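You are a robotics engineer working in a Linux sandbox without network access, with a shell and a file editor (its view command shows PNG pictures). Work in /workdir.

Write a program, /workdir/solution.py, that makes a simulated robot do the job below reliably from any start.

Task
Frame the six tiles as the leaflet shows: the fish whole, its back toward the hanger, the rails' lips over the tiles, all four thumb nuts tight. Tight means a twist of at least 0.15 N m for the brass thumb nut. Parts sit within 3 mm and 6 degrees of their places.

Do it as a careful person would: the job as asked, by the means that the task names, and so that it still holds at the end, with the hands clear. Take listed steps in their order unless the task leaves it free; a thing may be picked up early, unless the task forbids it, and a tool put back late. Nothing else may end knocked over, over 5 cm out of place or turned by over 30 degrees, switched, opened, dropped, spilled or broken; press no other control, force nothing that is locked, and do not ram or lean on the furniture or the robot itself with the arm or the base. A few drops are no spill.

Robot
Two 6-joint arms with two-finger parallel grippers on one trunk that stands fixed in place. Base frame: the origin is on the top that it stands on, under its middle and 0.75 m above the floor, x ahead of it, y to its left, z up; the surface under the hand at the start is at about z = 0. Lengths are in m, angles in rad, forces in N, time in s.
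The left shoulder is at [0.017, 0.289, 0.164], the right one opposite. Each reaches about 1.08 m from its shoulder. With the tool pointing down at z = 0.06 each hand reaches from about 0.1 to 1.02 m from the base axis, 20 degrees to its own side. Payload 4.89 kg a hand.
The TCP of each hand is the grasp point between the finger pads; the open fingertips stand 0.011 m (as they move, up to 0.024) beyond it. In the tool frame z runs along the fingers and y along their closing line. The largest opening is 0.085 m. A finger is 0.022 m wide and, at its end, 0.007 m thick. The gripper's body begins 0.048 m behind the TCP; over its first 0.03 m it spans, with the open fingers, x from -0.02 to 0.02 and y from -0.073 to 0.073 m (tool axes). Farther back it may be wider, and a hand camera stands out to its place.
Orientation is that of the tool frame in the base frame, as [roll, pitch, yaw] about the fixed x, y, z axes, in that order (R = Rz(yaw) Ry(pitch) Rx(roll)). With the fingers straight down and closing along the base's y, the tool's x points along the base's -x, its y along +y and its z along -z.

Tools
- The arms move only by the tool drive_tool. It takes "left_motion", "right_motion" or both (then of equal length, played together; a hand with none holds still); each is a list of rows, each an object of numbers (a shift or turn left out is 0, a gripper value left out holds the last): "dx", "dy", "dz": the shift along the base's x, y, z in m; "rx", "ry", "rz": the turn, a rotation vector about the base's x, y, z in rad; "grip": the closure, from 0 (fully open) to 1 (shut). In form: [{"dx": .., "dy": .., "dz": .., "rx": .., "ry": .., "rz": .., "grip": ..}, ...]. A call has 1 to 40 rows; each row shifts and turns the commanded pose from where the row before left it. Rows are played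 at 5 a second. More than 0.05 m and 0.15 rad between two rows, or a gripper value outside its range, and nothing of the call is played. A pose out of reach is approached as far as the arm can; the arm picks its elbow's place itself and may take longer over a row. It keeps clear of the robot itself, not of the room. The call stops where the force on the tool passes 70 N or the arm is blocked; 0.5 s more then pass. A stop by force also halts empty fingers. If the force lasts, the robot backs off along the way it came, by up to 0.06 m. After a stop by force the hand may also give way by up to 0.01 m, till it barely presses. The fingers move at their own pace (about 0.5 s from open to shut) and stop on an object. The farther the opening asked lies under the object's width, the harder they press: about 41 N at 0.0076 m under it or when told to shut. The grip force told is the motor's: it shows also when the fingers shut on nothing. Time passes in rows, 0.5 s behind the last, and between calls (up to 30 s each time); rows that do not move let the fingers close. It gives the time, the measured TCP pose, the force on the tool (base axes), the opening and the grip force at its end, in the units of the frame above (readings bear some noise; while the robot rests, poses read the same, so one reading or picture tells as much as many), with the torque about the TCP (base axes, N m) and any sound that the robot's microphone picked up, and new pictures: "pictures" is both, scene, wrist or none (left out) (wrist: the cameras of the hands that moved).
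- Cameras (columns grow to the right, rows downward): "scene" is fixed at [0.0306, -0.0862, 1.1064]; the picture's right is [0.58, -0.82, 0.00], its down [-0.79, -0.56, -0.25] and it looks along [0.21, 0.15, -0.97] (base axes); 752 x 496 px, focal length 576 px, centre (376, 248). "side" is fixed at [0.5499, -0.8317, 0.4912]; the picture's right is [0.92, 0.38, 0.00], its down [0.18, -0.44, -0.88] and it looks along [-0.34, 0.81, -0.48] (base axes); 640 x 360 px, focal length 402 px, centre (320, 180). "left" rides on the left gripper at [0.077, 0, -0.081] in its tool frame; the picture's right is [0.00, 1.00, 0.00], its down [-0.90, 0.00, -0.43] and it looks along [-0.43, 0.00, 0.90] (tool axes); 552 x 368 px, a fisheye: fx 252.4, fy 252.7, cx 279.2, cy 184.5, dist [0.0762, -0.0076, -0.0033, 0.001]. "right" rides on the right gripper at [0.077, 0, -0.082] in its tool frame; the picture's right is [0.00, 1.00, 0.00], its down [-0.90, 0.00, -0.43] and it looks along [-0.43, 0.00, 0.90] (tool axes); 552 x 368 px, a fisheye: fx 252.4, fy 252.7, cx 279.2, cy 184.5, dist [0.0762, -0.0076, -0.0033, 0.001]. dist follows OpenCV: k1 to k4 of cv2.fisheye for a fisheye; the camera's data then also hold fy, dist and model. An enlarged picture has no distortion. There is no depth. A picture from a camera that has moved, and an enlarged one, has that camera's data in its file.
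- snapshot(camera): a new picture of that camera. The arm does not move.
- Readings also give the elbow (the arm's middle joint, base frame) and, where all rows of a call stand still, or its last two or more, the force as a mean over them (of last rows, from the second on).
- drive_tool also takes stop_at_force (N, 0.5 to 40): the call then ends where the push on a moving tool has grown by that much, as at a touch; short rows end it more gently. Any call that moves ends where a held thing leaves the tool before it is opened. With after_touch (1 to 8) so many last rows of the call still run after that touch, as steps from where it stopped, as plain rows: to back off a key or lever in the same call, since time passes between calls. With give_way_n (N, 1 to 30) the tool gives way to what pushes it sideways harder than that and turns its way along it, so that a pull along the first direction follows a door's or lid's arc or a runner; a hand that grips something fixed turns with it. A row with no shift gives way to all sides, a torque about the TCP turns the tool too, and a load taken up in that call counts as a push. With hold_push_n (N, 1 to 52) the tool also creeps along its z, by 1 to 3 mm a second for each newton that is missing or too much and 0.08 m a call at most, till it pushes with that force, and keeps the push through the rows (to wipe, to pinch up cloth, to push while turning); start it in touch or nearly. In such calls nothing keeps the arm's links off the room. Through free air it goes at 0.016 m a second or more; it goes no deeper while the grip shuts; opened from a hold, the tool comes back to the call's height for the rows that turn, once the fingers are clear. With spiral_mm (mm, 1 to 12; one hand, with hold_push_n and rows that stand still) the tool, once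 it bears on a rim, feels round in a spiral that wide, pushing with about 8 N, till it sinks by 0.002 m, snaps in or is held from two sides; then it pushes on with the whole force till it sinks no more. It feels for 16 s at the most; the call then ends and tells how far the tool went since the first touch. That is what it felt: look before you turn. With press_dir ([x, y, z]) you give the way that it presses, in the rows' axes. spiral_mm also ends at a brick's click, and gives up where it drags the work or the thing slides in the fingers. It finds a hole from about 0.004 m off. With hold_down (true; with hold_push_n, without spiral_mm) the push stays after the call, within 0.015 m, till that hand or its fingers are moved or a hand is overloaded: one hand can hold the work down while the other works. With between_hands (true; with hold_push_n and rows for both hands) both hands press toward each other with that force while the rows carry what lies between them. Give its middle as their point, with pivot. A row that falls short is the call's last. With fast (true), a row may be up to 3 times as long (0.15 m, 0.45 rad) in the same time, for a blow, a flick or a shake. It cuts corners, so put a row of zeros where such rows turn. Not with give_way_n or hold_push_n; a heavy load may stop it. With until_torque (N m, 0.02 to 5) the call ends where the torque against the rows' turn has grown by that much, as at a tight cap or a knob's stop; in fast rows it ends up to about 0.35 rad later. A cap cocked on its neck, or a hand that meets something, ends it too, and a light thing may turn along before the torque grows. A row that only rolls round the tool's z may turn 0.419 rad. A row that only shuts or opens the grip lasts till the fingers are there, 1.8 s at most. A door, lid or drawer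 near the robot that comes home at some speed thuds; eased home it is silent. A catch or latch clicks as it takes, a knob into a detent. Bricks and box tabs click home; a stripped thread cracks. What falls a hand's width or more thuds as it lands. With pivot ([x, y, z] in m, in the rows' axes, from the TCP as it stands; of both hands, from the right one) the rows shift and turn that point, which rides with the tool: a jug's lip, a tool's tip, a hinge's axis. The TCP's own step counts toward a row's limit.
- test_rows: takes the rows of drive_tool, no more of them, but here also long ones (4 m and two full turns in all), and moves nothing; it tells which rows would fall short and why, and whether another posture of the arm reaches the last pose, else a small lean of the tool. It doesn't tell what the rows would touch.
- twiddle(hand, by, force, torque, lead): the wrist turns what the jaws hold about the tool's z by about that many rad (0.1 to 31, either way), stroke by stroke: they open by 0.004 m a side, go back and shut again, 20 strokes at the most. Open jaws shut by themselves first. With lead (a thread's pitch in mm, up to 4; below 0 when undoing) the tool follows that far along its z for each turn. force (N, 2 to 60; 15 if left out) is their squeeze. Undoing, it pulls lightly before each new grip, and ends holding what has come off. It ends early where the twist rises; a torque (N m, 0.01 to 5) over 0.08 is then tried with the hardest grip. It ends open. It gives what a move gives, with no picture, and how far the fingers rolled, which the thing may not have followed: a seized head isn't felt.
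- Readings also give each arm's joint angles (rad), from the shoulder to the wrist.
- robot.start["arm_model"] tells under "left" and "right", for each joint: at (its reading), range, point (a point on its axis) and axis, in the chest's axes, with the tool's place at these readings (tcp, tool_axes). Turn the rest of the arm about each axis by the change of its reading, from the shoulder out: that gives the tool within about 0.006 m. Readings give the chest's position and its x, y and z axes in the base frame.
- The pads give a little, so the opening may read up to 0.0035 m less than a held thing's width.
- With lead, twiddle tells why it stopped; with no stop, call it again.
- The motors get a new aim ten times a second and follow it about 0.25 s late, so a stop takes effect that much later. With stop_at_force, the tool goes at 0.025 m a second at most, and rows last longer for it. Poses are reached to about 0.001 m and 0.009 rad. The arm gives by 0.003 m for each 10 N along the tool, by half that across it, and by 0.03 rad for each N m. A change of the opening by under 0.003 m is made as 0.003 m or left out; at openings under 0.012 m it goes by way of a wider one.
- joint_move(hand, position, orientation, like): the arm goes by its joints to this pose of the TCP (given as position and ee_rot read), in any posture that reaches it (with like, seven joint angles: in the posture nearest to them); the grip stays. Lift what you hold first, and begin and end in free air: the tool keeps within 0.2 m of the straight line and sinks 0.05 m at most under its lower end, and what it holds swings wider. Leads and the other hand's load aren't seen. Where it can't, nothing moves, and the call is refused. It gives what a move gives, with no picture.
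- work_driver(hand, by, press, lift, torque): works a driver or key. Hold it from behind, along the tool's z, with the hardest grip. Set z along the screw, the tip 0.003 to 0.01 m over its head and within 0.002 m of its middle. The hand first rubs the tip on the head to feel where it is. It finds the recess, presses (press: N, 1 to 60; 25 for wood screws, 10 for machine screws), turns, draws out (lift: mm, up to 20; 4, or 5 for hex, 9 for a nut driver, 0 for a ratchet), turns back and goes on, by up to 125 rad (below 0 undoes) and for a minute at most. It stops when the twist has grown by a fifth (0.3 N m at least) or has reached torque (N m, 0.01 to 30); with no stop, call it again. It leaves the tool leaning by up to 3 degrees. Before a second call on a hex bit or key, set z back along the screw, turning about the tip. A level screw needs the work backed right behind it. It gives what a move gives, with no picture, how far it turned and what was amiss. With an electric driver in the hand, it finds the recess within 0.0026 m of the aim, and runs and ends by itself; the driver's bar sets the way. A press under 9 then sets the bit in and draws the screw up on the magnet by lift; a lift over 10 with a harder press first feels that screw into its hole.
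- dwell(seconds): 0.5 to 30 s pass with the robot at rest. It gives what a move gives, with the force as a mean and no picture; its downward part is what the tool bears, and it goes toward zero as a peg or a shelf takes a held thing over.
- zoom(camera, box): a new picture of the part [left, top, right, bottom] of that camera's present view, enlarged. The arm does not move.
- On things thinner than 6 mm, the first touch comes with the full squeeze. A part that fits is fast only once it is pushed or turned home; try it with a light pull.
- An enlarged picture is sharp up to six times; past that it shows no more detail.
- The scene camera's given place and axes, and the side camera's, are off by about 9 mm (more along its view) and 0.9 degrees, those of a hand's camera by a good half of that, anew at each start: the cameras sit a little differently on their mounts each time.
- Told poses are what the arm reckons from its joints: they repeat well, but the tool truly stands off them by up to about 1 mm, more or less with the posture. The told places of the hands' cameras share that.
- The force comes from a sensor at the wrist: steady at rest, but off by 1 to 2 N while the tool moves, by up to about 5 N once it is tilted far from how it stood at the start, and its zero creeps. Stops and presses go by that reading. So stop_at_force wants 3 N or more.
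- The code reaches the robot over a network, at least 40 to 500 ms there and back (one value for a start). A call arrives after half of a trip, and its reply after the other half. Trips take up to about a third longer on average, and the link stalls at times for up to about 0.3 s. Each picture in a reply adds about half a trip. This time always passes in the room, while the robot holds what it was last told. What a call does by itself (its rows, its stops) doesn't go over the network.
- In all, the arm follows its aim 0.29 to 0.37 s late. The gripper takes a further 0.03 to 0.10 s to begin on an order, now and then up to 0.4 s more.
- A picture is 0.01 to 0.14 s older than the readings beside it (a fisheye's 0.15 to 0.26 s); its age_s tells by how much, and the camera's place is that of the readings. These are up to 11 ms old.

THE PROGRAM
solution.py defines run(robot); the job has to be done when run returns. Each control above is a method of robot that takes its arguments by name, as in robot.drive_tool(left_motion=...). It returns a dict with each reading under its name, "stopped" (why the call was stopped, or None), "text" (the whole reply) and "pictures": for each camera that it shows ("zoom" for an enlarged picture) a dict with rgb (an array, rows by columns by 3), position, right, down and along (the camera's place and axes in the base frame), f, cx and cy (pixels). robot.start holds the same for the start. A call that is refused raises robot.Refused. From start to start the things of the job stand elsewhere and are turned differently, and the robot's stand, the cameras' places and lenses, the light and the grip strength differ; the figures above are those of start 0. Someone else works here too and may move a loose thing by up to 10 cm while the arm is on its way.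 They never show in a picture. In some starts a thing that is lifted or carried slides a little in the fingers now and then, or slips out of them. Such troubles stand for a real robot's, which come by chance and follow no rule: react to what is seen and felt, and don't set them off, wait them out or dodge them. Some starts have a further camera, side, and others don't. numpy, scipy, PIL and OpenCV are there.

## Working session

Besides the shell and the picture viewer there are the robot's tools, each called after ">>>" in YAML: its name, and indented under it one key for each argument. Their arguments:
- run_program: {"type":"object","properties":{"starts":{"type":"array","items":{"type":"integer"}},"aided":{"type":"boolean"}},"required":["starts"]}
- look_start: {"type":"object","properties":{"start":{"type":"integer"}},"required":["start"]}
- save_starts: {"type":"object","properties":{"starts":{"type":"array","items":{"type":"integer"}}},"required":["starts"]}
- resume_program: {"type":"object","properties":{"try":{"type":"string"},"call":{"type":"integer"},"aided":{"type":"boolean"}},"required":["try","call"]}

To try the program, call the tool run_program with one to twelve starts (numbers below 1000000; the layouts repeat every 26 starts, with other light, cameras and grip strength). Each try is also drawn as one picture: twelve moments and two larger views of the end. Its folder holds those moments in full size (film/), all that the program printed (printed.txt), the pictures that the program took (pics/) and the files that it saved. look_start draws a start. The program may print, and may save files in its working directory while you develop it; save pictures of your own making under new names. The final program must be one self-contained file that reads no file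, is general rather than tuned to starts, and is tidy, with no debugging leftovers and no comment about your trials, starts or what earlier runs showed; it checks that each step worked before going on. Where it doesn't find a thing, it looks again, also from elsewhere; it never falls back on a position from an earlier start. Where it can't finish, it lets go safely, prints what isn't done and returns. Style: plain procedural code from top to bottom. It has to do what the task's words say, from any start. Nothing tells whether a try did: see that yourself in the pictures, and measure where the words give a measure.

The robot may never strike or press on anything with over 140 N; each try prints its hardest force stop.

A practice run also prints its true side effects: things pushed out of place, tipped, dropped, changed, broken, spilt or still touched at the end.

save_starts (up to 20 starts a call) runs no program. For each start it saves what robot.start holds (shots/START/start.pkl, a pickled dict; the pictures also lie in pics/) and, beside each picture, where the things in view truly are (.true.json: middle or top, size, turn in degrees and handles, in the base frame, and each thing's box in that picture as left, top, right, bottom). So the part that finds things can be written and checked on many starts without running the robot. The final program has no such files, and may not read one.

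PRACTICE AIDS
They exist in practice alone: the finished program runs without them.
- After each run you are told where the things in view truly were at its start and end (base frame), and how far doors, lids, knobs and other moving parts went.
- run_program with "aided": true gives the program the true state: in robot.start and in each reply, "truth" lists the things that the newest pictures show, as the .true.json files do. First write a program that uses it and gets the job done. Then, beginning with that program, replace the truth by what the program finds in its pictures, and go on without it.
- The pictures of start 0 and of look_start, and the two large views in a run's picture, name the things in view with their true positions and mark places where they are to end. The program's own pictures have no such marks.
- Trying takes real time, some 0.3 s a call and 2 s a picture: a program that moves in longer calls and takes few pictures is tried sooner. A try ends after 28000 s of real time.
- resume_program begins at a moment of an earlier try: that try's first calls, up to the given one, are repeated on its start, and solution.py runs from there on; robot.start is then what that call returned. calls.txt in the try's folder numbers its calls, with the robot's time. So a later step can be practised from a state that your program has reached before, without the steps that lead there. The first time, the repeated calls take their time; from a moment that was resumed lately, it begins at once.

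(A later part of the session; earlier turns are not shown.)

View /workdir/tmp/a.png

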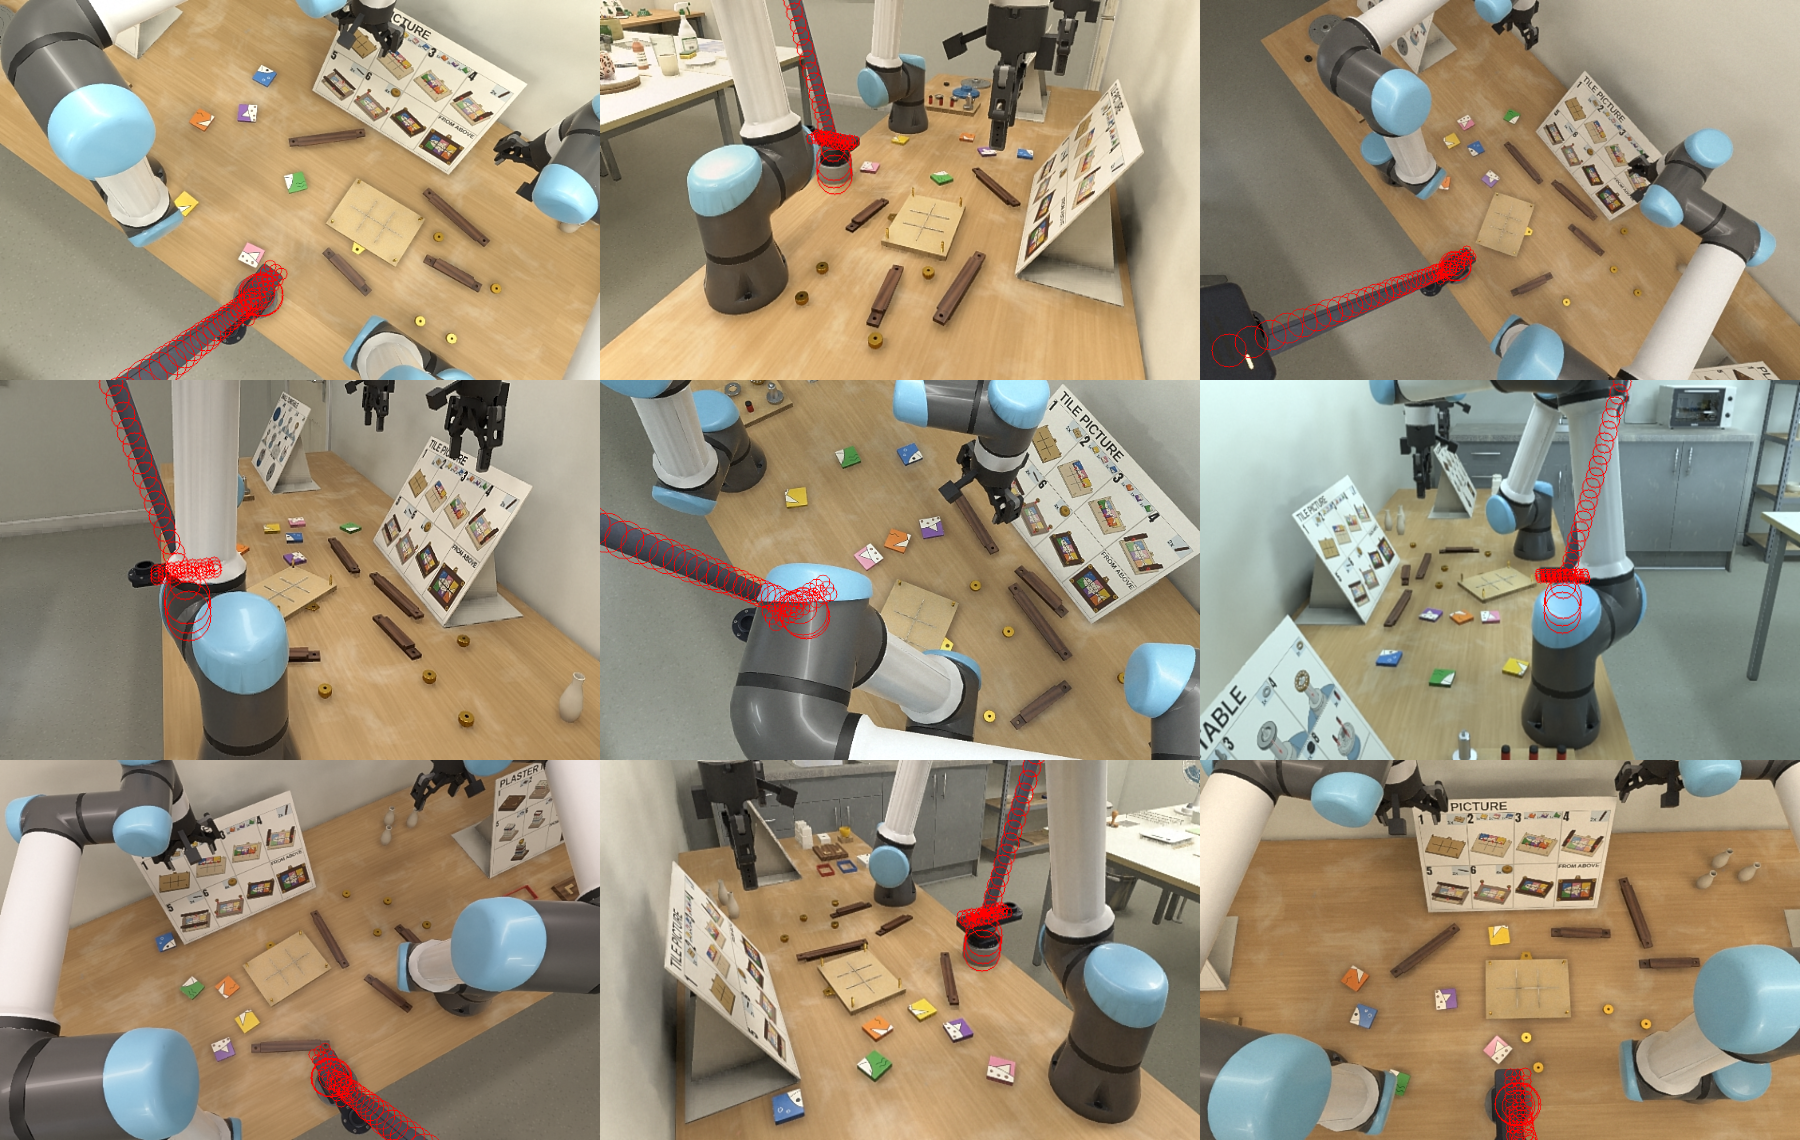

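```bash
cd /workdir && ls -la . src dev tmp | head -120 && cat dev/build.sh && cat src/00_head.py src/10_geometry.py src/20_shapes.py
```

```text
.:
total 108
drwxr-xr-x 10 agent agent  4096 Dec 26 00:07 .
drwxr-xr-x 22 root  root   4096 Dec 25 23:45 ..
drwxr-xr-x  2 agent agent  4096 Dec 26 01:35 __pycache__
drwxr-xr-x  2 agent agent  4096 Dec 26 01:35 dev
drwxr-xr-x  2 agent agent  4096 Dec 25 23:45 pics
drwxr-xr-x 33 agent agent  4096 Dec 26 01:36 runs
drwxr-xr-x 28 agent agent  4096 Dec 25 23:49 shots
-rw-r--r--  1 agent agent 66159 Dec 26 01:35 solution.py
drwxr-xr-x  2 agent agent  4096 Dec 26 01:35 src
drwxr-xr-x  3 agent agent  4096 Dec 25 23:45 start0
drwxr-xr-x  2 agent agent  4096 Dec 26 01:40 tmp

dev:
total 48
drwxr-xr-x  2 agent agent 4096 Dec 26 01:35 .
drwxr-xr-x 10 agent agent 4096 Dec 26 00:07 ..
-rw-r--r--  1 agent agent 2014 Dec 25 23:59 base.py
-rwxr-xr-x  1 agent agent  279 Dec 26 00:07 build.sh
-rw-r--r--  1 agent agent 2301 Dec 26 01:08 collect.py
-rw-r--r--  1 agent agent  351 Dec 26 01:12 data.py
-rw-r--r--  1 agent agent 2241 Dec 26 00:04 dims.py
-rw-r--r--  1 agent agent 2213 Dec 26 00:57 feas.py
-rw-r--r--  1 agent agent 1417 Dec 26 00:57 head.py
-rw-r--r--  1 agent agent  451 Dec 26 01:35 log.py
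-rw-r--r--  1 agent agent  561 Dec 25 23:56 tile.py
-rw-r--r--  1 agent agent  636 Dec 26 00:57 truth.py

src:
total 88
drwxr-xr-x  2 agent agent  4096 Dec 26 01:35 .
drwxr-xr-x 10 agent agent  4096 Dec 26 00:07 ..
-rw-r--r--  1 agent agent  3800 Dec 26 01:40 00_head.py
-rw-r--r--  1 agent agent  1146 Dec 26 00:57 10_geometry.py
-rw-r--r--  1 agent agent  3812 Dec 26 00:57 20_shapes.py
-rw-r--r--  1 agent agent 11074 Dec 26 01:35 30_fit.py
-rw-r--r--  1 agent agent 10329 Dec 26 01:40 35_find.py
-rw-r--r--  1 agent agent  5352 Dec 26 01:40 40_motion.py
-rw-r--r--  1 agent agent 12831 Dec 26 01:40 50_plan.py
-rw-r--r--  1 agent agent  4998 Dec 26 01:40 55_calibrate.py
-rw-r--r--  1 agent agent  3654 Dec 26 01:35 60_survey.py
-rw-r--r--  1 agent agent  7404 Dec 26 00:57 70_choose.py

tmp:
total 37800
drwxr-xr-x  2 agent agent    4096 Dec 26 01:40 .
drwxr-xr-x 10 agent agent    4096 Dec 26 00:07 ..
-rw-r--r--  1 agent agent    4436 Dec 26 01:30 CAL0.pkl
-rw-r--r--  1 agent agent    3878 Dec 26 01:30 CAL1.pkl
-rw-r--r--  1 agent agent     440 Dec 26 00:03 CB.pkl
-rw-r--r--  1 agent agent     440 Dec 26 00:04 CB2.pkl
-rw-r--r--  1 agent agent     474 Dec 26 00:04 CB3.pkl
-rw-r--r--  1 agent agent 1969833 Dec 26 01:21 M1.pkl
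-rw-r--r--  1 agent agent 2897683 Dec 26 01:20 M2.pkl
-rw-r--r--  1 agent agent 4323073 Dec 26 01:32 POLEV.pkl
-rw-r--r--  1 agent agent 6328525 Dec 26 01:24 ROWS.pkl
-rw-r--r--  1 agent agent 2434228 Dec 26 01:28 ROWS0.pkl
-rw-r--r--  1 agent agent 1964010 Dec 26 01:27 ROWS1.pkl
-rw-r--r--  1 agent agent 3207220 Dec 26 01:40 a.png
-rw-r--r--  1 agent agent  588190 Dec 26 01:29 b.png
-rw-r--r--  1 agent agent    1336 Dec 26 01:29 c1.py
-rw-r--r--  1 agent agent    1195 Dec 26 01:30 c2.py
-rw-r--r--  1 agent agent     710 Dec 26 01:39 c3.py
-rw-r--r--  1 agent agent    1148 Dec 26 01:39 c4.py
-rw-r--r--  1 agent agent     988 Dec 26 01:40 c5.py
-rw-r--r--  1 agent agent    2139 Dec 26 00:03 cal.py
-rw-r--r--  1 agent agent     578 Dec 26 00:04 cal2.py
-rw-r--r--  1 agent agent    2721 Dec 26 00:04 cal3.py
-rw-r--r--  1 agent agent     528 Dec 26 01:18 d1.py
-rw-r--r--  1 agent agent    1770 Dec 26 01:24 d2.py
-rw-r--r--  1 agent agent     938 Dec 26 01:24 d3.py
-rw-r--r--  1 agent agent    1160 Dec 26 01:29 d4.py
-rw-r--r--  1 agent agent    1422 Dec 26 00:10 lay.py
-rw-r--r--  1 agent agent 3460275 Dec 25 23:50 m0.png
-rw-r--r--  1 agent agent 3352089 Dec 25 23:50 m12.png
-rw-r--r--  1 agent agent 3477445 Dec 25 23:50 m18.png
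-rw-r--r--  1 agent agent 1093207 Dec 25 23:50 m24.png
-rw-r--r--  1 agent agent 3432812 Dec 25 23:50 m6.png
-rw-r--r--  1 agent agent     427 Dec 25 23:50 mont.py
-rw-r--r--  1 agent agent    1695 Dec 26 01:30 o0
-rw-r--r--  1 agent agent    1499 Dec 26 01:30 o1
-rw-r--r--  1 agent agent     754 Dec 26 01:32 p1.py
-rw-r--r--  1 agent agent     466 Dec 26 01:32 p2.py
-rw-r--r--  1 agent agent     288 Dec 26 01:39 p3.py
-rw-r--r--  1 agent agent     741 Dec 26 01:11 v.py
-rw-r--r--  1 agent agent     704 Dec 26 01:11 v2.py
-rw-r--r--  1 agent agent     854 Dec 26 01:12 v3.py
-rw-r--r--  1 agent agent     815 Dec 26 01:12 v4.py
-rw-r--r--  1 agent agent    2091 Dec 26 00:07 x1.py
-rw-r--r--  1 agent agent    5468 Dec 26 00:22 x2.py
-rw-r--r--  1 agent agent    5549 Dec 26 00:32 x3.py
-rw-r--r--  1 agent agent    1515 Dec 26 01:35 x4.py
#!/bin/bash
# usage: build.sh [extra files...]
cd /workdir; (for f in src/*.py "$@"; do cat $f; echo; done) | python3 -c "
import sys,re
t=sys.stdin.read()
t=re.sub(r'\n+(# -{20,})',r'\n\n\n\1',t).rstrip()+'\n'
open('solution.py','w').write(t)"
python3 -m py_compile solution.py
"""Frames six picture tiles on their backboard: tiles, short rails, long rails, then the thumb nuts."""

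from functools import cache
from itertools import islice, product

import cv2
import numpy as np
from numpy.linalg import inv
from scipy import fft
from scipy.ndimage import gaussian_filter1d
from scipy.optimize import least_squares
from scipy.spatial.distance import cdist
from scipy.spatial.transform import Rotation

MM = 0.001
HANDS = ("left", "right")
STUDS = [(x * 87.1 * MM, y * 61.6 * MM) for x, y in ((1, 1), (-1, -1), (1, -1), (-1, 1))]
BOARD_TOP = 14 * MM
FRAME_TOP = 29 * MM
PIXEL_CENTRE = 0.5
FISHEYE_RIM = 1.1
EDGE_NOISE = 0.5
REACHES = (1.5, 1.0, 0.6, 0.4)
WIDE_REACHES = (4.0, 2.5) + REACHES
SCENE_ERROR = 0.03
DRAWN_BACK = 0.38
FULL_GAP = 85.2 * MM
AIM_STEP = np.array([MM, MM, MM, np.radians(0.5), np.radians(0.5)])
SPOT_SCALE = np.array([1, 1, 1, 0.2, 0.2])
TOOL_TO_HAND = np.diag([-1.0, 1.0, -1.0])

ARM_BASE = {"left": np.array([0.06, 0.42]), "right": np.array([0.06, -0.42])}
INWARD = {"left": -1, "right": 1}
HAND_LENGTH = 0.242
WRIST_ASIDE = 0.134
WRIST_RANGE = 2.9
POLE = np.array([(0, 0, z, 0.053) for z in (0.0, 0.02, 0.04)] + [(0, 0, 0.075, 0.037)]
                + [(x, y, 0.0975, 0.015) for x in np.arange(-0.056, 0.065, 0.015) for y in (-0.015, 0, 0.015)]
                + [(0.015 - 0.24 * z, 0, z, 0.025) for z in np.arange(0.11, 0.8, 0.025)])
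LEAFLET = (0.42, 0.145, 0.265)
WALL_BEHIND_LEAFLET = 0.19
OUTSKIRTS = [np.sort(np.array([(x, side * y, -1), (2, side * 2, z)]), axis=0)
             for x, y, z in ((0.5, 0.42, 0.08), (-0.2, 0.59, 0.1), (0.2, 0.6, 0.28)) for side in (-1, 1)]
TRAVEL_HEIGHTS = (0.085, 0.105, 0.125, 0.15)
PARKING_HEIGHT = 0.33
TILE_PITCH = 51 * MM
TILE_PLACES = {"pink": (0, 1), "blue": (-1, 1), "yellow": (1, 1), "purple": (0, -1), "green": (-1, -1), "orange": (1, -1)}

# For each kind: the grip's offset across the part, the width gripped, the fingertips' height and the hand's turns.
GRIPS = {"tile": (0, 48 * MM, 4.5 * MM, 4), "short rail": (2.1 * MM, 25.8 * MM, 10 * MM, 2),
         "long rail": (2.1 * MM, 25.8 * MM, 10 * MM, 2), "nut": (0, 24 * MM, 5 * MM, 18)}
STAND_OFF = 9 * MM
GRIP_PLAY = 10 * MM
LEANS = np.radians([0, 15, -15, 28, -28, 40, -40])
STROKES = np.radians([140, 100, 70, 45])

# The leaflet's picture, in mm from its middle with the tiles pushed together, and its colours.
FISH_BACK = [(-62.7, 0), (-60, 5), (-56, 9.2), (-50, 13.5), (-43, 17), (-34, 20.2), (-24, 22.8), (-11, 23), (-2, 21.2),
             (15.2, 15.5), (32, 6.5), (41, 0)]
FISH_FINS = [[(-11.5, 23), (15.3, 39.2), (15.3, 10)], [(-7.3, -23), (10.7, -38.3), (12, -10)],
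             [(35.5, 0), (64.5, 29.2), (57.3, 0), (64.5, -29.2)]]
FISH_SPOTS = [(-17.1, 11.8), (-3.2, 6.5), (10.8, 7.5), (27.5, 2.6), (-18.5, -5.7), (-6.1, -12.9), (7.6, -5.7), (20, -4.5)]
FISH_EYE = (-46, 6.3)
PAINTS = {"blue": (62, 108, 165), "pink": (212, 130, 152), "yellow": (205, 175, 52), "green": (78, 135, 66),
          "purple": (128, 90, 165), "orange": (212, 115, 46), "white": (220, 216, 198), "line": (55, 54, 50),
          "spot": (165, 110, 82)}
BENCH = np.array([(-0.07, -0.58), (0.62, 0.58)])
GRAIN = 2 * MM
STEEPEST_SLANT = np.radians(52)

# For each kind: how well its outline has to match, and how like it the thing has to look.
CERTAINTY = {"tile": (0.55, 0.7), "long rail": (0.62, 0.4), "short rail": (0.62, 0.4), "nut": (0.7, 0.65)}
KIT = {"tile": 6, "long rail": 2, "short rail": 2, "nut": 4}

# Where the left hand stands to look over its half of the bench, as x, y and yaw; the right hand mirrors it.
LOOKOUTS = [(0.37, 0.11, 0), (0.38, 0.36, 0), (0.3, 0.38, np.pi), (0.13, 0.2, np.pi / 2), (0.19, 0.08, np.pi),
            (0.24, 0.24, 0), (0.45, 0.33, np.pi / 2), (0.22, 0.46, np.pi), (0.1, 0.14, -np.pi / 2)]
LOOKOUT_HEIGHT = 0.22

cell = {}

# ---------------------------------------------------------------- poses

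def pose_at(x=0.0, y=0.0, z=0.0, yaw=0.0):
    c, s = np.cos(yaw), np.sin(yaw)
    return np.array([[c, -s, 0, x], [s, c, 0, y], [0, 0, 1, z], [0, 0, 0, 1.0]])


def small_move(step):
    """The pose for a shift (three numbers) and a rotation vector (three more)."""
    pose = np.eye(4)
    pose[:3, :3] = cv2.Rodrigues(np.array(step[3:6], float))[0]
    pose[:3, 3] = step[:3]
    return pose


def moved(pose, points):
    return np.asarray(points, float) @ pose[:3, :3].T + pose[:3, 3]


def yaw_of(pose):
    return float(np.arctan2(pose[1, 0], pose[0, 0]))


def wrapped(angle):
    return (angle + np.pi) % (2 * np.pi) - np.pi


def levelled(pose, z):
    return pose_at(pose[0, 3], pose[1, 3], z, yaw_of(pose))


def apart(a, b):
    return float(np.linalg.norm(a[:2, 3] - b[:2, 3]))


def from_box(points, box):
    """How far points lie outside a box, given by its low and high corner; below 0 inside it."""
    beyond = np.maximum(box[0] - points, points - box[1])
    return np.linalg.norm(np.maximum(beyond, 0), axis=-1) + np.minimum(beyond.max(axis=-1), 0)

# ---------------------------------------------------------------- shapes
# A shape has its origin under its middle. Lines, ribs and rings are its edges, boxes and posts hide what lies
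# behind them, and its bulk is what the fingers keep off.

def shape_of(outline, boxes=(), posts=(), rings=(), lines=(), ribs=(), bulk=None):
    """A shape from measures in mm. The edges of its boxes count among its lines."""
    lines = [np.array(line, float) for line in lines]
    for low, high in boxes:
        corners = [np.where(pick, high, low) for pick in np.ndindex(2, 2, 2)]
        lines += [np.array([corners[i], corners[i | bit]]) for i in range(8) for bit in (1, 2, 4) if not i & bit]
    return {"outline": np.array(outline) * MM, "boxes": [np.array(box) * MM for box in boxes],
            "posts": [np.array(post) * MM for post in posts], "lines": [line * MM for line in lines],
            "rings": [(*np.array(ring[:4]) * MM, ring[4]) for ring in rings],
            "ribs": [np.array(rib) * MM for rib in ribs], "bulk": np.array(bulk or [outline]) * MM}


def rail_shape(hole, lip, lap_bottom, lap_top):
    """A rail along x, its lip toward +y, with a half lap and a hole at either end."""
    end, body = hole + 10.8, hole - 11.4
    return shape_of([(-end, -11, 0), (end, 15, 15)],
                    boxes=[[(-body, -10.8, 0), (body, 10.8, 15)], [(-lip, 10.8, 11), (lip, 15, 15)],
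                           [(body, -10.8, lap_bottom), (end, 10.8, lap_top)],
                           [(-end, -10.8, lap_bottom), (-body, 10.8, lap_top)]],
                    rings=[(side * hole, 0, lap_top, 3.6, 24) for side in (-1, 1)])


def board_shape():
    corners = [(97.8, 72.4, 14), (-97.8, 72.4, 14), (-97.8, -72.4, 14), (97.8, -72.4, 14)]
    studs = [(x / MM, y / MM) for x, y in STUDS]
    return shape_of([(-98, -72.5, 0), (98, 72.5, 37)],
                    lines=[(corners[i - 1], corners[i]) for i in range(4)],
                    ribs=[[(-70, 0, 16.2), (70, 0, 16.2)]] + [[(x, -45, 16.2), (x, 45, 16.2)] for x in (-25.5, 25.5)],
                    posts=[(x, y, 2.85, 14, 35.5) for x, y in studs],
                    rings=[(x, y, 37.1, 1.9, 10) for x, y in studs],
                    bulk=[[(-98, -72.5, 0), (98, 72.5, 14)], [(-15, 72.5, 0), (15, 94.5, 10)]]
                    + [[(x - 3, y - 3, 0), (x + 3, y + 3, 37)] for x, y in studs])


def fingertip_drop(gap):
    """How far the fingertips stand under the TCP at this opening."""
    return float(np.interp(gap / MM, [0, 24.5, 34.3, 48.5, 64.3, 85], [23.8, 23.6, 22.8, 21.1, 17.8, 11])) * MM


def gripper_shape(gap):
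    """What of a gripper may hide things, in the hand's frame: z up, y along the closing line, the camera at -x."""
    half, tip = gap / MM / 2, -fingertip_drop(gap) / MM
    finger = [[(-11.7, half - 0.7, tip - 0.7), (11.7, half + 8.5, tip + 38)],
              [(-10, half, tip + 12), (10, half + 17, tip + 38)],
              [(-20, 7, tip + 36), (20, half + 45, 60)]]
    other = [[(low[0], -high[1], low[2]), (high[0], -low[1], high[2])] for low, high in finger]
    return shape_of([(-20, -73, tip), (20, 73, 140)], boxes=finger + other + [[(-30, -45, 46), (30, 45, 140)]])


def outline_corners(shape, pose, margin=0.0):
    low, high = shape["outline"] + [[-margin, -margin, 0], [margin, margin, 0]]
    return moved(pose, [np.where(pick, high, low) for pick in np.ndindex(2, 2, 2)])


SHAPES = {
    "board": board_shape(),
    "tile": shape_of([(-24, -24, 0), (24, 24, 10)], boxes=[[(-23.9, -23.9, 0), (23.9, 23.9, 10)]]),
    "short rail": rail_shape(61.6, 45.8, 0, 7.5),
    "long rail": rail_shape(87.1, 75.1, 7.5, 15),
    "nut": shape_of([(-12, -12, 0), (12, 12, 14)], posts=[(0, 0, 11.9, 6, 13.5)],
                    rings=[(0, 0, 14, 3.28, 28), (0, 0, 14, 11.3, 44), (0, 0, 6, 11.9, 44)]),
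}
```

```bash
cd /workdir && cat src/30_fit.py src/35_find.py
```

```text
# ---------------------------------------------------------------- pictures

def camera_pose(picture):
    pose = np.eye(4)
    axes = np.stack([picture["right"], picture["down"], picture["along"]], axis=1)
    pose[:3, :3] = Rotation.from_matrix(axes).as_matrix()
    pose[:3, 3] = picture["position"]
    return pose


def make_view(picture, correction, blockers=()):
    """A picture with its corrected camera pose and the (pose, shape) pairs that may hide things in it."""
    return {"rgb": picture["rgb"], "pose": camera_pose(picture) @ correction, "dist": picture.get("dist"),
            "f": np.array([picture["f"], picture.get("fy", picture["f"])]),
            "centre": np.array([picture["cx"], picture["cy"]]) - PIXEL_CENTRE, "blockers": list(blockers),
            "log": np.log(picture["rgb"].astype(np.float32) + 25.0)}


def pixels(view, points):
    """Where points, given in the camera's frame, show in the picture."""
    flat, depth = points[..., :2], points[..., 2]
    if view["dist"] is None:
        return view["centre"] + view["f"] * flat / np.maximum(depth, 1e-3)[..., None]
    radius = np.maximum(np.linalg.norm(flat, axis=-1), 1e-9)
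    angle = np.minimum(np.arctan2(radius, depth), 1.5)
    bent = angle * np.polyval([*view["dist"][::-1], 1.0], angle ** 2)
    return view["centre"] + view["f"] * flat * (bent / radius)[..., None]


def project(view, points):
    return pixels(view, moved(inv(view["pose"]), points))


def in_picture(view, uv, border=3):
    height, width = view["rgb"].shape[:2]
    inside = ((uv >= border) & (uv < [width - 1 - border, height - 1 - border])).all(axis=-1)
    if view["dist"] is not None:
        inside &= np.linalg.norm((uv - view["centre"]) / view["f"], axis=-1) < FISHEYE_RIM
    return inside


def sample(image, uv):
    uv = np.asarray(uv, np.float32)
    return cv2.remap(image, uv[..., 0], uv[..., 1], cv2.INTER_LINEAR, borderMode=cv2.BORDER_REPLICATE)


def hidden(points, eye, solids):
    """Which points the solids hide from the eye; all in the base frame."""
    result = np.zeros(len(points), bool)
    for pose, shape in solids:
        start = moved(inv(pose), points)
        ray = moved(inv(pose), eye) - start
        ray[np.abs(ray) < 1e-9] = 1e-9
        length = np.linalg.norm(ray, axis=1)
        for low, high in shape["boxes"]:
            a, b = (low - start) / ray, (high - start) / ray
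            enter, leave = np.minimum(a, b).max(axis=1), np.maximum(a, b).min(axis=1)
            result |= (np.minimum(leave, 1) - np.maximum(enter, 0)) * length > 0.3 * MM
        for x, y, radius, bottom, top in shape["posts"]:
            offset = start[:, :2] - (x, y)
            square = (ray[:, :2] ** 2).sum(axis=1)
            middle = -(offset * ray[:, :2]).sum(axis=1) / square
            half = np.sqrt(np.maximum(middle ** 2 - ((offset ** 2).sum(axis=1) - (0.97 * radius) ** 2) / square, 0))
            a, b = (bottom - start[:, 2]) / ray[:, 2], (top - start[:, 2]) / ray[:, 2]
            enter = np.maximum(np.maximum(middle - half, np.minimum(a, b)), 0)
            leave = np.minimum(np.minimum(middle + half, np.maximum(a, b)), 1)
            result |= (leave - enter) * length > 0.3 * MM
    return result


def seen(view, points, solids=()):
    return (in_picture(view, project(view, points))
            & ~hidden(points, view["pose"][:3, 3], view["blockers"] + list(solids)))


# ---------------------------------------------------------------- fitting a shape's edges to pictures

def edge_samples(view, shape, pose):
    """Points on the shape's visible edges, the edges' directions and which of them are thin ribs."""
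    eye = moved(inv(pose), view["pose"][:3, 3])
    lines = [(a, b, 3 * MM, False) for a, b in shape["lines"]] + [(a, b, 3 * MM, True) for a, b in shape["ribs"]]
    for x, y, radius, bottom, top in shape["posts"]:
        away = np.hypot(eye[0] - x, eye[1] - y)
        for side in (-1, 1) if away > 0.02 else ():
            angle = np.arctan2(eye[1] - y, eye[0] - x) + side * np.arccos(radius / away)
            foot = [x + radius * np.cos(angle), y + radius * np.sin(angle)]
            lines.append((np.array([*foot, bottom]), np.array([*foot, top]), 1.2 * MM, False))
    points, directions, ribs = [], [], []
    for a, b, spacing, rib in lines:
        length = np.linalg.norm(b - a)
        count = max(2, int(length / spacing))
        points.append(a + np.outer((np.arange(count) + 0.5) / count, b - a))
        directions.append(np.tile((b - a) / length, (count, 1)))
        ribs.append(np.full(count, rib))
    for x, y, z, radius, count in shape["rings"]:
        angle = np.arange(count) * 2 * np.pi / count
        points.append(np.stack([x + radius * np.cos(angle), y + radius * np.sin(angle), z + 0 * angle], axis=1))
        directions.append(np.stack([-np.sin(angle), np.cos(angle), 0 * angle], axis=1))
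        ribs.append(np.zeros(count, bool))
    points, directions, ribs = np.vstack(points), np.vstack(directions), np.concatenate(ribs)
    keep = seen(view, moved(pose, points), [(pose, shape)])
    return points[keep], directions[keep], ribs[keep]


def edge_profiles(view, to_camera, points, directions, ribs, reach):
    """The edge strength along each sample's normal, up to reach (m) to either side."""
    in_camera = moved(to_camera, points)
    uv = pixels(view, in_camera)
    along = pixels(view, moved(to_camera, points + 0.1 * MM * directions)) - uv
    along /= np.maximum(np.linalg.norm(along, axis=1, keepdims=True), 1e-9)
    normal = along[:, ::-1] * [-1, 1]
    scale = view["f"][0] / np.linalg.norm(in_camera, axis=1) * MM
    unit = max(1.0, 0.15 * np.median(scale))
    half = int(np.ceil(2 * reach / MM * np.median(scale) / unit)) + 10
    offsets = np.arange(-half, half + 1) * unit / 2
    spots = uv[:, None] + offsets[None, :, None] * normal[:, None]
    colours = np.mean([sample(view["log"], spots + t * unit * along[:, None]) for t in (-2, -1, 0, 1, 2)], axis=0)
    strength = np.linalg.norm(gaussian_filter1d(colours, 1.6, axis=1, order=1), axis=2) * 2
    if ribs.any():
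        width = max(2.0, 1.8 * np.median(scale) / unit)
        grey = colours[ribs, :, 2] - colours[ribs, :, 0]
        strength[ribs] = np.maximum(-gaussian_filter1d(grey, width, axis=1, order=2), 0) * width ** 2
    return {"uv": uv, "normal": normal, "scale": scale, "offsets": offsets, "strength": strength, "unit": unit}


def nearest_edges(profiles, reach):
    """For each sample the offset (pixels) of the best edge near it, and that edge's strength."""
    strength, offsets = profiles["strength"], profiles["offsets"]
    before, middle, after = strength[:, :-2], strength[:, 1:-1], strength[:, 2:]
    spread = np.maximum(reach / MM * profiles["scale"], 1.2)[:, None]
    peaks = np.where((middle >= before) & (middle > after), middle, 0)
    best = (np.sqrt(peaks) * np.exp(-(offsets[1:-1] / spread) ** 2)).argmax(axis=1)
    row = np.arange(len(best))
    bend = np.minimum(before[row, best] - 2 * middle[row, best] + after[row, best], -1e-9)
    shift = np.clip(0.5 * (before[row, best] - after[row, best]) / bend, -0.5, 0.5)
    return offsets[best + 1] + shift * (offsets[1] - offsets[0]), peaks[row, best]


def fit_edges(views, shape, place, spreads, reaches=REACHES):
    """Finds the numbers x for which place(x, view), the shape's pose, lays its edges on those in the views.

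    Spreads tell how far each number is expected to lie from zero. Gives x and the share of edges that were met.
    """
    spreads = np.asarray(spreads, float)
    x = np.zeros(len(spreads))
    share = 0.0
    for reach in reaches:
        slopes, misses, trusts, tolerances = [], [], [], []
        for view in views:
            points, directions, ribs = edge_samples(view, shape, place(x, view))
            if len(points) < 8:
                continue
            from_base = inv(view["pose"])
            profiles = edge_profiles(view, from_base @ place(x, view), points, directions, ribs, 2 * reach * MM)
            offset, strength = nearest_edges(profiles, reach * MM)
            shifted = [pixels(view, moved(from_base @ place(x + step, view), points)) for step in 1e-5 * np.eye(len(x))]
            slope = ((np.array(shifted) - profiles["uv"]) * profiles["normal"]).sum(axis=2).T / 1e-5
            slopes.append(slope / profiles["scale"][:, None])
            misses.append(offset / profiles["scale"])
            trusts.append(np.clip((strength - 0.012) / 0.03, 0, 1))
            tolerances.append(np.maximum(0.3, 0.8 / profiles["scale"]))
        if not slopes:
            return x, 0.0
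        slope, miss, trust, tolerance = (np.concatenate(a) for a in (slopes, misses, trusts, tolerances))
        step = np.zeros(len(x))
        for _ in range(6):
            weight = trust / (1 + ((miss - slope @ step) / (0.4 * max(reach, 0.5))) ** 2) ** 2 / EDGE_NOISE ** 2
            normal = slope.T @ (slope * weight[:, None]) + np.diag(spreads ** -2)
            step = np.linalg.solve(normal, slope.T @ (weight * miss) - x / spreads ** 2)
        x = x + step
        share = float(np.mean((np.abs(miss - slope @ step) < tolerance) * np.minimum(2 * trust, 1)))
    return x, share


def search_edges(views, shape, pose, reach, turn):
    """The pose, up to reach (m) and turn (rad) from the given one, at which the shape's edges meet most contrast."""
    size = max(np.abs(np.array(shape["outline"])).max(), 0.01)
    grid = reach / 7
    shifts = np.linspace(-reach, reach, 15)
    turns = np.linspace(-turn, turn, 2 * min(int(np.ceil(turn * size / grid)), 6) + 1)
    steps = np.stack(np.meshgrid(shifts, shifts, turns), axis=-1).reshape(-1, 3)
    score = np.zeros(len(steps))
    for view in views:
        points, directions, ribs = edge_samples(view, shape, pose)
        if len(points) < 8:
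            continue
        to_camera = inv(view["pose"]) @ pose
        profiles = edge_profiles(view, to_camera, points, directions, ribs, 1.5 * reach + turn * size)
        spacing = profiles["unit"] / 2
        blur = max(0.4 * grid / MM * np.median(profiles["scale"]) / spacing, 0.5)
        strength = gaussian_filter1d(np.minimum(profiles["strength"], 0.1), blur, axis=1)
        shifted = [pixels(view, moved(to_camera @ pose_at(a, b, 0, c), points)) for a, b, c in 1e-5 * np.eye(3)]
        slope = ((np.array(shifted) - profiles["uv"]) * profiles["normal"]).sum(axis=2) / 1e-5
        index = np.rint((steps @ slope - profiles["offsets"][0]) / spacing).astype(int)
        score += strength[np.arange(len(points)), np.clip(index, 0, strength.shape[1] - 1)].sum(axis=1)
    x, y, yaw = steps[np.argmax(score - 1e-3 * np.linalg.norm(steps, axis=1))]
    return pose @ pose_at(x, y, 0, yaw)


def fit_pose(views, shape, pose, spreads, reach=0.0, turn=0.0, reaches=REACHES):
    """Refines a pose in all six ways, after a search along the shape's own plane if reach is given."""
    if reach:
        pose = search_edges(views, shape, pose, reach, turn)
    x, share = fit_edges(views, shape, lambda x, view: pose @ small_move(x), spreads, reaches)
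    return pose @ small_move(x), share

# ---------------------------------------------------------------- finding things in a picture

def lattice(low, high, step):
    """The middles of the cells that cover a rectangle, as rows along x."""
    xs, ys = (np.arange(a + step / 2, b, step) for a, b in zip(low, high))
    return np.stack(np.meshgrid(xs, ys), axis=-1)


def colours_at(view, pose, flat, z):
    """The log colours at these points of a pose's plane, and which of the points the view shows."""
    points = moved(pose, np.concatenate([flat, np.full((*flat.shape[:-1], 1), z)], axis=-1))
    shown = seen(view, points.reshape(-1, 3)).reshape(flat.shape[:-1])
    return sample(view["log"], project(view, points)), shown


def from_above(view, area, z):
    """What the view shows of an area, redrawn from straight above: the cells' places, their colours, which are shown."""
    coarse = lattice(*area, 0.01)
    eye = view["pose"][:3, 3]
    steep = np.linalg.norm(coarse - eye[:2], axis=-1) < eye[2] * np.tan(STEEPEST_SLANT)
    coarse = coarse[colours_at(view, np.eye(4), coarse, z)[1] & steep]
    if len(coarse) < 4:
        return None
    flat = lattice(coarse.min(axis=0) - 0.01, coarse.max(axis=0) + 0.01, GRAIN)
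    points = np.dstack([flat, np.full(flat.shape[:2], z)])
    quarters = [(x * GRAIN / 4, y * GRAIN / 4, 0) for x, y in product((-1, 1), repeat=2)]
    colours = np.mean([sample(view["log"], project(view, points + quarter)) for quarter in quarters], axis=0)
    return flat, colours, colours_at(view, np.eye(4), flat, z)[1]


def best_matches(flat, field, stencils, count, spacing):
    """The scores and poses at which the stencils, one for each turn, match the field best; none closer than spacing."""
    size = max(len(stencil) for stencil in stencils.values()) // 2
    room = [fft.next_fast_len(max(n + size, 2 * size + 1)) for n in field.shape]
    spectrum = fft.fft2(field.astype(np.complex64), room)
    scores = [np.roll(fft.ifft2(spectrum * fft.fft2(stencil.astype(np.complex64), room).conj()).real, size, axis=(0, 1))
              [:len(flat), :flat.shape[1]] for stencil in stencils.values()]
    best, turns = np.max(scores, axis=0), np.array(list(stencils))[np.argmax(scores, axis=0)]
    matches = []
    for _ in range(count):
        peak = np.unravel_index(best.argmax(), best.shape)
        matches.append((float(best[peak]), pose_at(*flat[peak], 0, turns[peak])))
        best[np.linalg.norm(flat - flat[peak], axis=-1) < spacing] = -1
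    return matches


def edge_field(colours, shown):
    """Each cell's edge direction as a complex number of twice its angle, near 1 in size where the edge is clear."""
    smooth = cv2.GaussianBlur(colours, (0, 0), 0.7)
    field = ((np.gradient(smooth, axis=1) + 1j * np.gradient(smooth, axis=0)) ** 2).sum(axis=2)
    return field * cv2.erode(shown.astype(np.uint8), np.ones((3, 3))) / (np.abs(field) + 0.03 ** 2)


@cache
def outline_stencils(kind):
    """The edge field that a kind's outline makes, for each of its turns."""
    low, high = SHAPES[kind]["outline"][:, :2] @ [1, 1j]
    half = (high - low) / 2
    if kind == "nut":
        normals = np.exp(2j * np.pi * np.arange(48) / 48)
        points, turns = half.real * normals, [0.0]
    else:
        corners = [half, -half.conjugate(), -half, half.conjugate()]
        sides = [np.linspace(corners[i - 1], corners[i], int(abs(corners[i] - corners[i - 1]) / MM)) for i in range(4)]
        points = np.concatenate(sides)
        normals = np.concatenate([np.full(len(side), 1j ** i) for i, side in enumerate(sides)])
        turns = np.arange(0, np.pi / (2 if kind == "tile" else 1), 1.5 * GRAIN / abs(half))
    size = int(abs(half) / GRAIN) + 1
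    stencils = {turn: np.zeros((2 * size + 1, 2 * size + 1), complex) for turn in turns}
    for turn, stencil in stencils.items():
        cells = np.rint(points * np.exp(1j * turn) / GRAIN) + size * (1 + 1j)
        np.add.at(stencil, (cells.imag.astype(int), cells.real.astype(int)), (normals * np.exp(1j * turn)) ** 2 / len(points))
    return stencils


def pattern_of(face):
    """A face without its grain and without the slow shading that glare leaves on it."""
    return cv2.GaussianBlur(face, (0, 0), 1.5) - cv2.GaussianBlur(face, (0, 0), 7)


@cache
def tile_faces():
    """Each tile's face at one cell a millimetre, cut from the leaflet's picture."""
    def dots(points):
        return np.rint((np.array(points) + [72, 48]) * 8).astype(np.int32)

    picture = np.zeros((96 * 8, 144 * 8, 3), np.uint8)
    corners = {colour: (column * 48 + 48, row * 24 + 24) for colour, (column, row) in TILE_PLACES.items()}
    for colour, (x, y) in corners.items():
        picture[8 * y:8 * (y + 48), 8 * x:8 * (x + 48)] = PAINTS[colour]
    for outline in FISH_FINS + [FISH_BACK + [(x, -y) for x, y in FISH_BACK[::-1]]]:
        cv2.fillPoly(picture, [dots(outline)], PAINTS["white"])
        cv2.polylines(picture, [dots(outline)], True, PAINTS["line"], 7)
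    for middle, radius, paint in [(spot, 24, "spot") for spot in FISH_SPOTS] + [(FISH_EYE, 31, "line")]:
        cv2.circle(picture, dots(middle).tolist(), radius, PAINTS[paint], -1)
    picture = np.log(cv2.resize(picture, (144, 96), interpolation=cv2.INTER_AREA).astype(np.float32) + 25)
    return {colour: pattern_of(picture[y + 2:y + 46, x + 2:x + 46]) for colour, (x, y) in corners.items()}


def correlation(a, b):
    a, b = a - a.mean(axis=0), b - b.mean(axis=0)
    return float((a * b).sum() / np.sqrt((a * a).sum() * (b * b).sum() + 1e-9))


def fit_flat(view, kind, pose, reach=3 * MM):
    """Refines the pose of a thing that lies flat."""
    turn = 0.0 if kind == "nut" else reach / np.abs(SHAPES[kind]["outline"]).max()
    return fit_pose([view], SHAPES[kind], pose, [reach, reach, 0.7 * MM, 0.004, 0.004, max(turn, 1e-4)], reach, turn)


def stands_out(view, kind, pose, weights, strips):
    """How well a mix of the colours follows a part's silhouette, in each of these strips of its plane."""
    eye, matches = view["pose"][:3, 3], []
    for low, high in strips:
        flat = lattice(low, high, MM)
        colours, shown = colours_at(view, pose, flat, 7 * MM)
        points = moved(pose, np.c_[flat[shown], np.full(shown.sum(), 7 * MM)])
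        points += (points - eye) * 7 * MM / (eye[2] - points[:, 2:])
        covered = hidden(points, eye, [(pose, SHAPES[kind])])
        matches.append(correlation(colours[shown] @ weights, 1.0 * covered) if shown.mean() > 0.5 else 0.0)
    return np.array(matches)


def read_tile(view, pose):
    face, shown = colours_at(view, pose, lattice([-22 * MM] * 2, [22 * MM] * 2, MM), 10 * MM)
    if shown.mean() < 0.6:
        return 0.0, None, pose
    face = pattern_of(face)
    match, colour, turn = max((correlation(face[shown], np.rot90(known, -turn)[shown]), colour, turn)
                              for colour, known in tile_faces().items() for turn in range(4))
    return match, colour, pose @ pose_at(yaw=turn * np.pi / 2)


def read_rail(view, kind, pose):
    end = SHAPES[kind]["outline"][1, 0]
    strips = [np.sort(side * np.array(strip), axis=0) for side in (-1, 1)
              for strip in ([(end - 0.01, -0.007), (end + 0.01, 0.007)], [(-end, 0.003), (end, 0.022)])]
    body = fit_flat(view, kind, pose @ pose_at(0, -2 * MM), 5 * MM)[0]
    poses = [fit_flat(view, kind, body @ pose_at(yaw=turn), 5 * MM)[0] for turn in (0, np.pi)]
    matches = [stands_out(view, kind, pose, [-1, -1, -1], strips) for pose in poses]
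    best = np.argmax([match[1::2].sum() for match in matches])
    return matches[best].min(), None, poses[best]


def read_nut(view, pose):
    circle = np.exp(2j * np.pi * np.arange(16) / 16) * [[1.2 * MM], [7 * MM]]
    hole, face = colours_at(view, pose, np.stack([circle.real, circle.imag], axis=-1), 14 * MM)[0].mean(axis=(1, 2))
    return stands_out(view, "nut", pose, [0, 1, -1], [([-0.022] * 2, [0.022] * 2)])[0] * (face - hole > 0.1), None, pose


def read_part(view, kind, pose):
    """Judges what lies at a matched outline: how like that kind it is, its colour, and its pose the right way round."""
    if "rail" in kind:
        return read_rail(view, kind, pose)
    pose = fit_flat(view, kind, pose)[0]
    return read_tile(view, pose) if kind == "tile" else read_nut(view, pose)


def has_hanger(view, pose):
    """Whether there is brass where the hanger of a board at this pose would be, and none to either side of it."""
    patches = [colours_at(view, pose, lattice((x - 0.007, 0.078), (x + 0.007, 0.09), MM), 0.01) for x in (0, -0.035, 0.035)]
    brass = [np.median(colours @ [0, 1, -1]) for colours, _ in patches]
    return patches[0][1].mean() > 0.5 and brass[0] - np.median(brass[1:]) > 0.15 and brass[0] > max(brass[1:]) + 0.05


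def same_way_round(pose):
    """A board's pose, turned by half a turn if that brings it nearer to the one last known."""
    return pose @ pose_at(yaw=np.pi * (abs(yaw_of(inv(cell["board"]) @ pose)) > np.pi / 2))


def find_board(view, area, certainty):
    """The board's pose, by its outline and its brass hanger, or None."""
    plan = from_above(view, area, BOARD_TOP)
    if plan is None:
        return None
    score, pose = best_matches(plan[0], edge_field(*plan[1:]), outline_stencils("board"), 1, 0)[0]
    if score < certainty:
        return None
    hung = [way for way in (pose, pose @ pose_at(yaw=np.pi)) if has_hanger(view, way)]
    if len(hung) == 1:
        return hung[0]
    return None if cell["board"] is None else same_way_round(pose)


def find_leaflet(view):
    """The pose of the leaflet's foot, where a pale sheet rises from the wood, or None."""
    plan = from_above(view, BENCH + [(0.3, 0), (0.05, 0)], 0.0)
    if plan is None:
        return None
    flat, colours, shown = plan
    paleness = np.clip(colours @ [-1, 0, 1] - np.median((colours @ [-1, 0, 1])[shown]), 0, 0.25) * shown / 0.25
    cells, stencils = lattice([-0.261] * 2, [0.261] * 2, GRAIN), {}
    for turn in np.radians(np.arange(-114, -65, 2)):
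        x, y = np.moveaxis(cells @ pose_at(yaw=turn)[:2, :2], -1, 0)
        sheet = (abs(x) < LEAFLET[0] / 2) & (y > 0) & (y < 0.03)
        around = (abs(x) < LEAFLET[0] / 2 + 0.04) & (abs(y) < 0.03) & ~sheet
        stencils[turn] = sheet / sheet.sum() - around / around.sum()
    score, pose = best_matches(flat, paleness, stencils, 1, 0)[0]
    return pose if score > 0.3 else None
```

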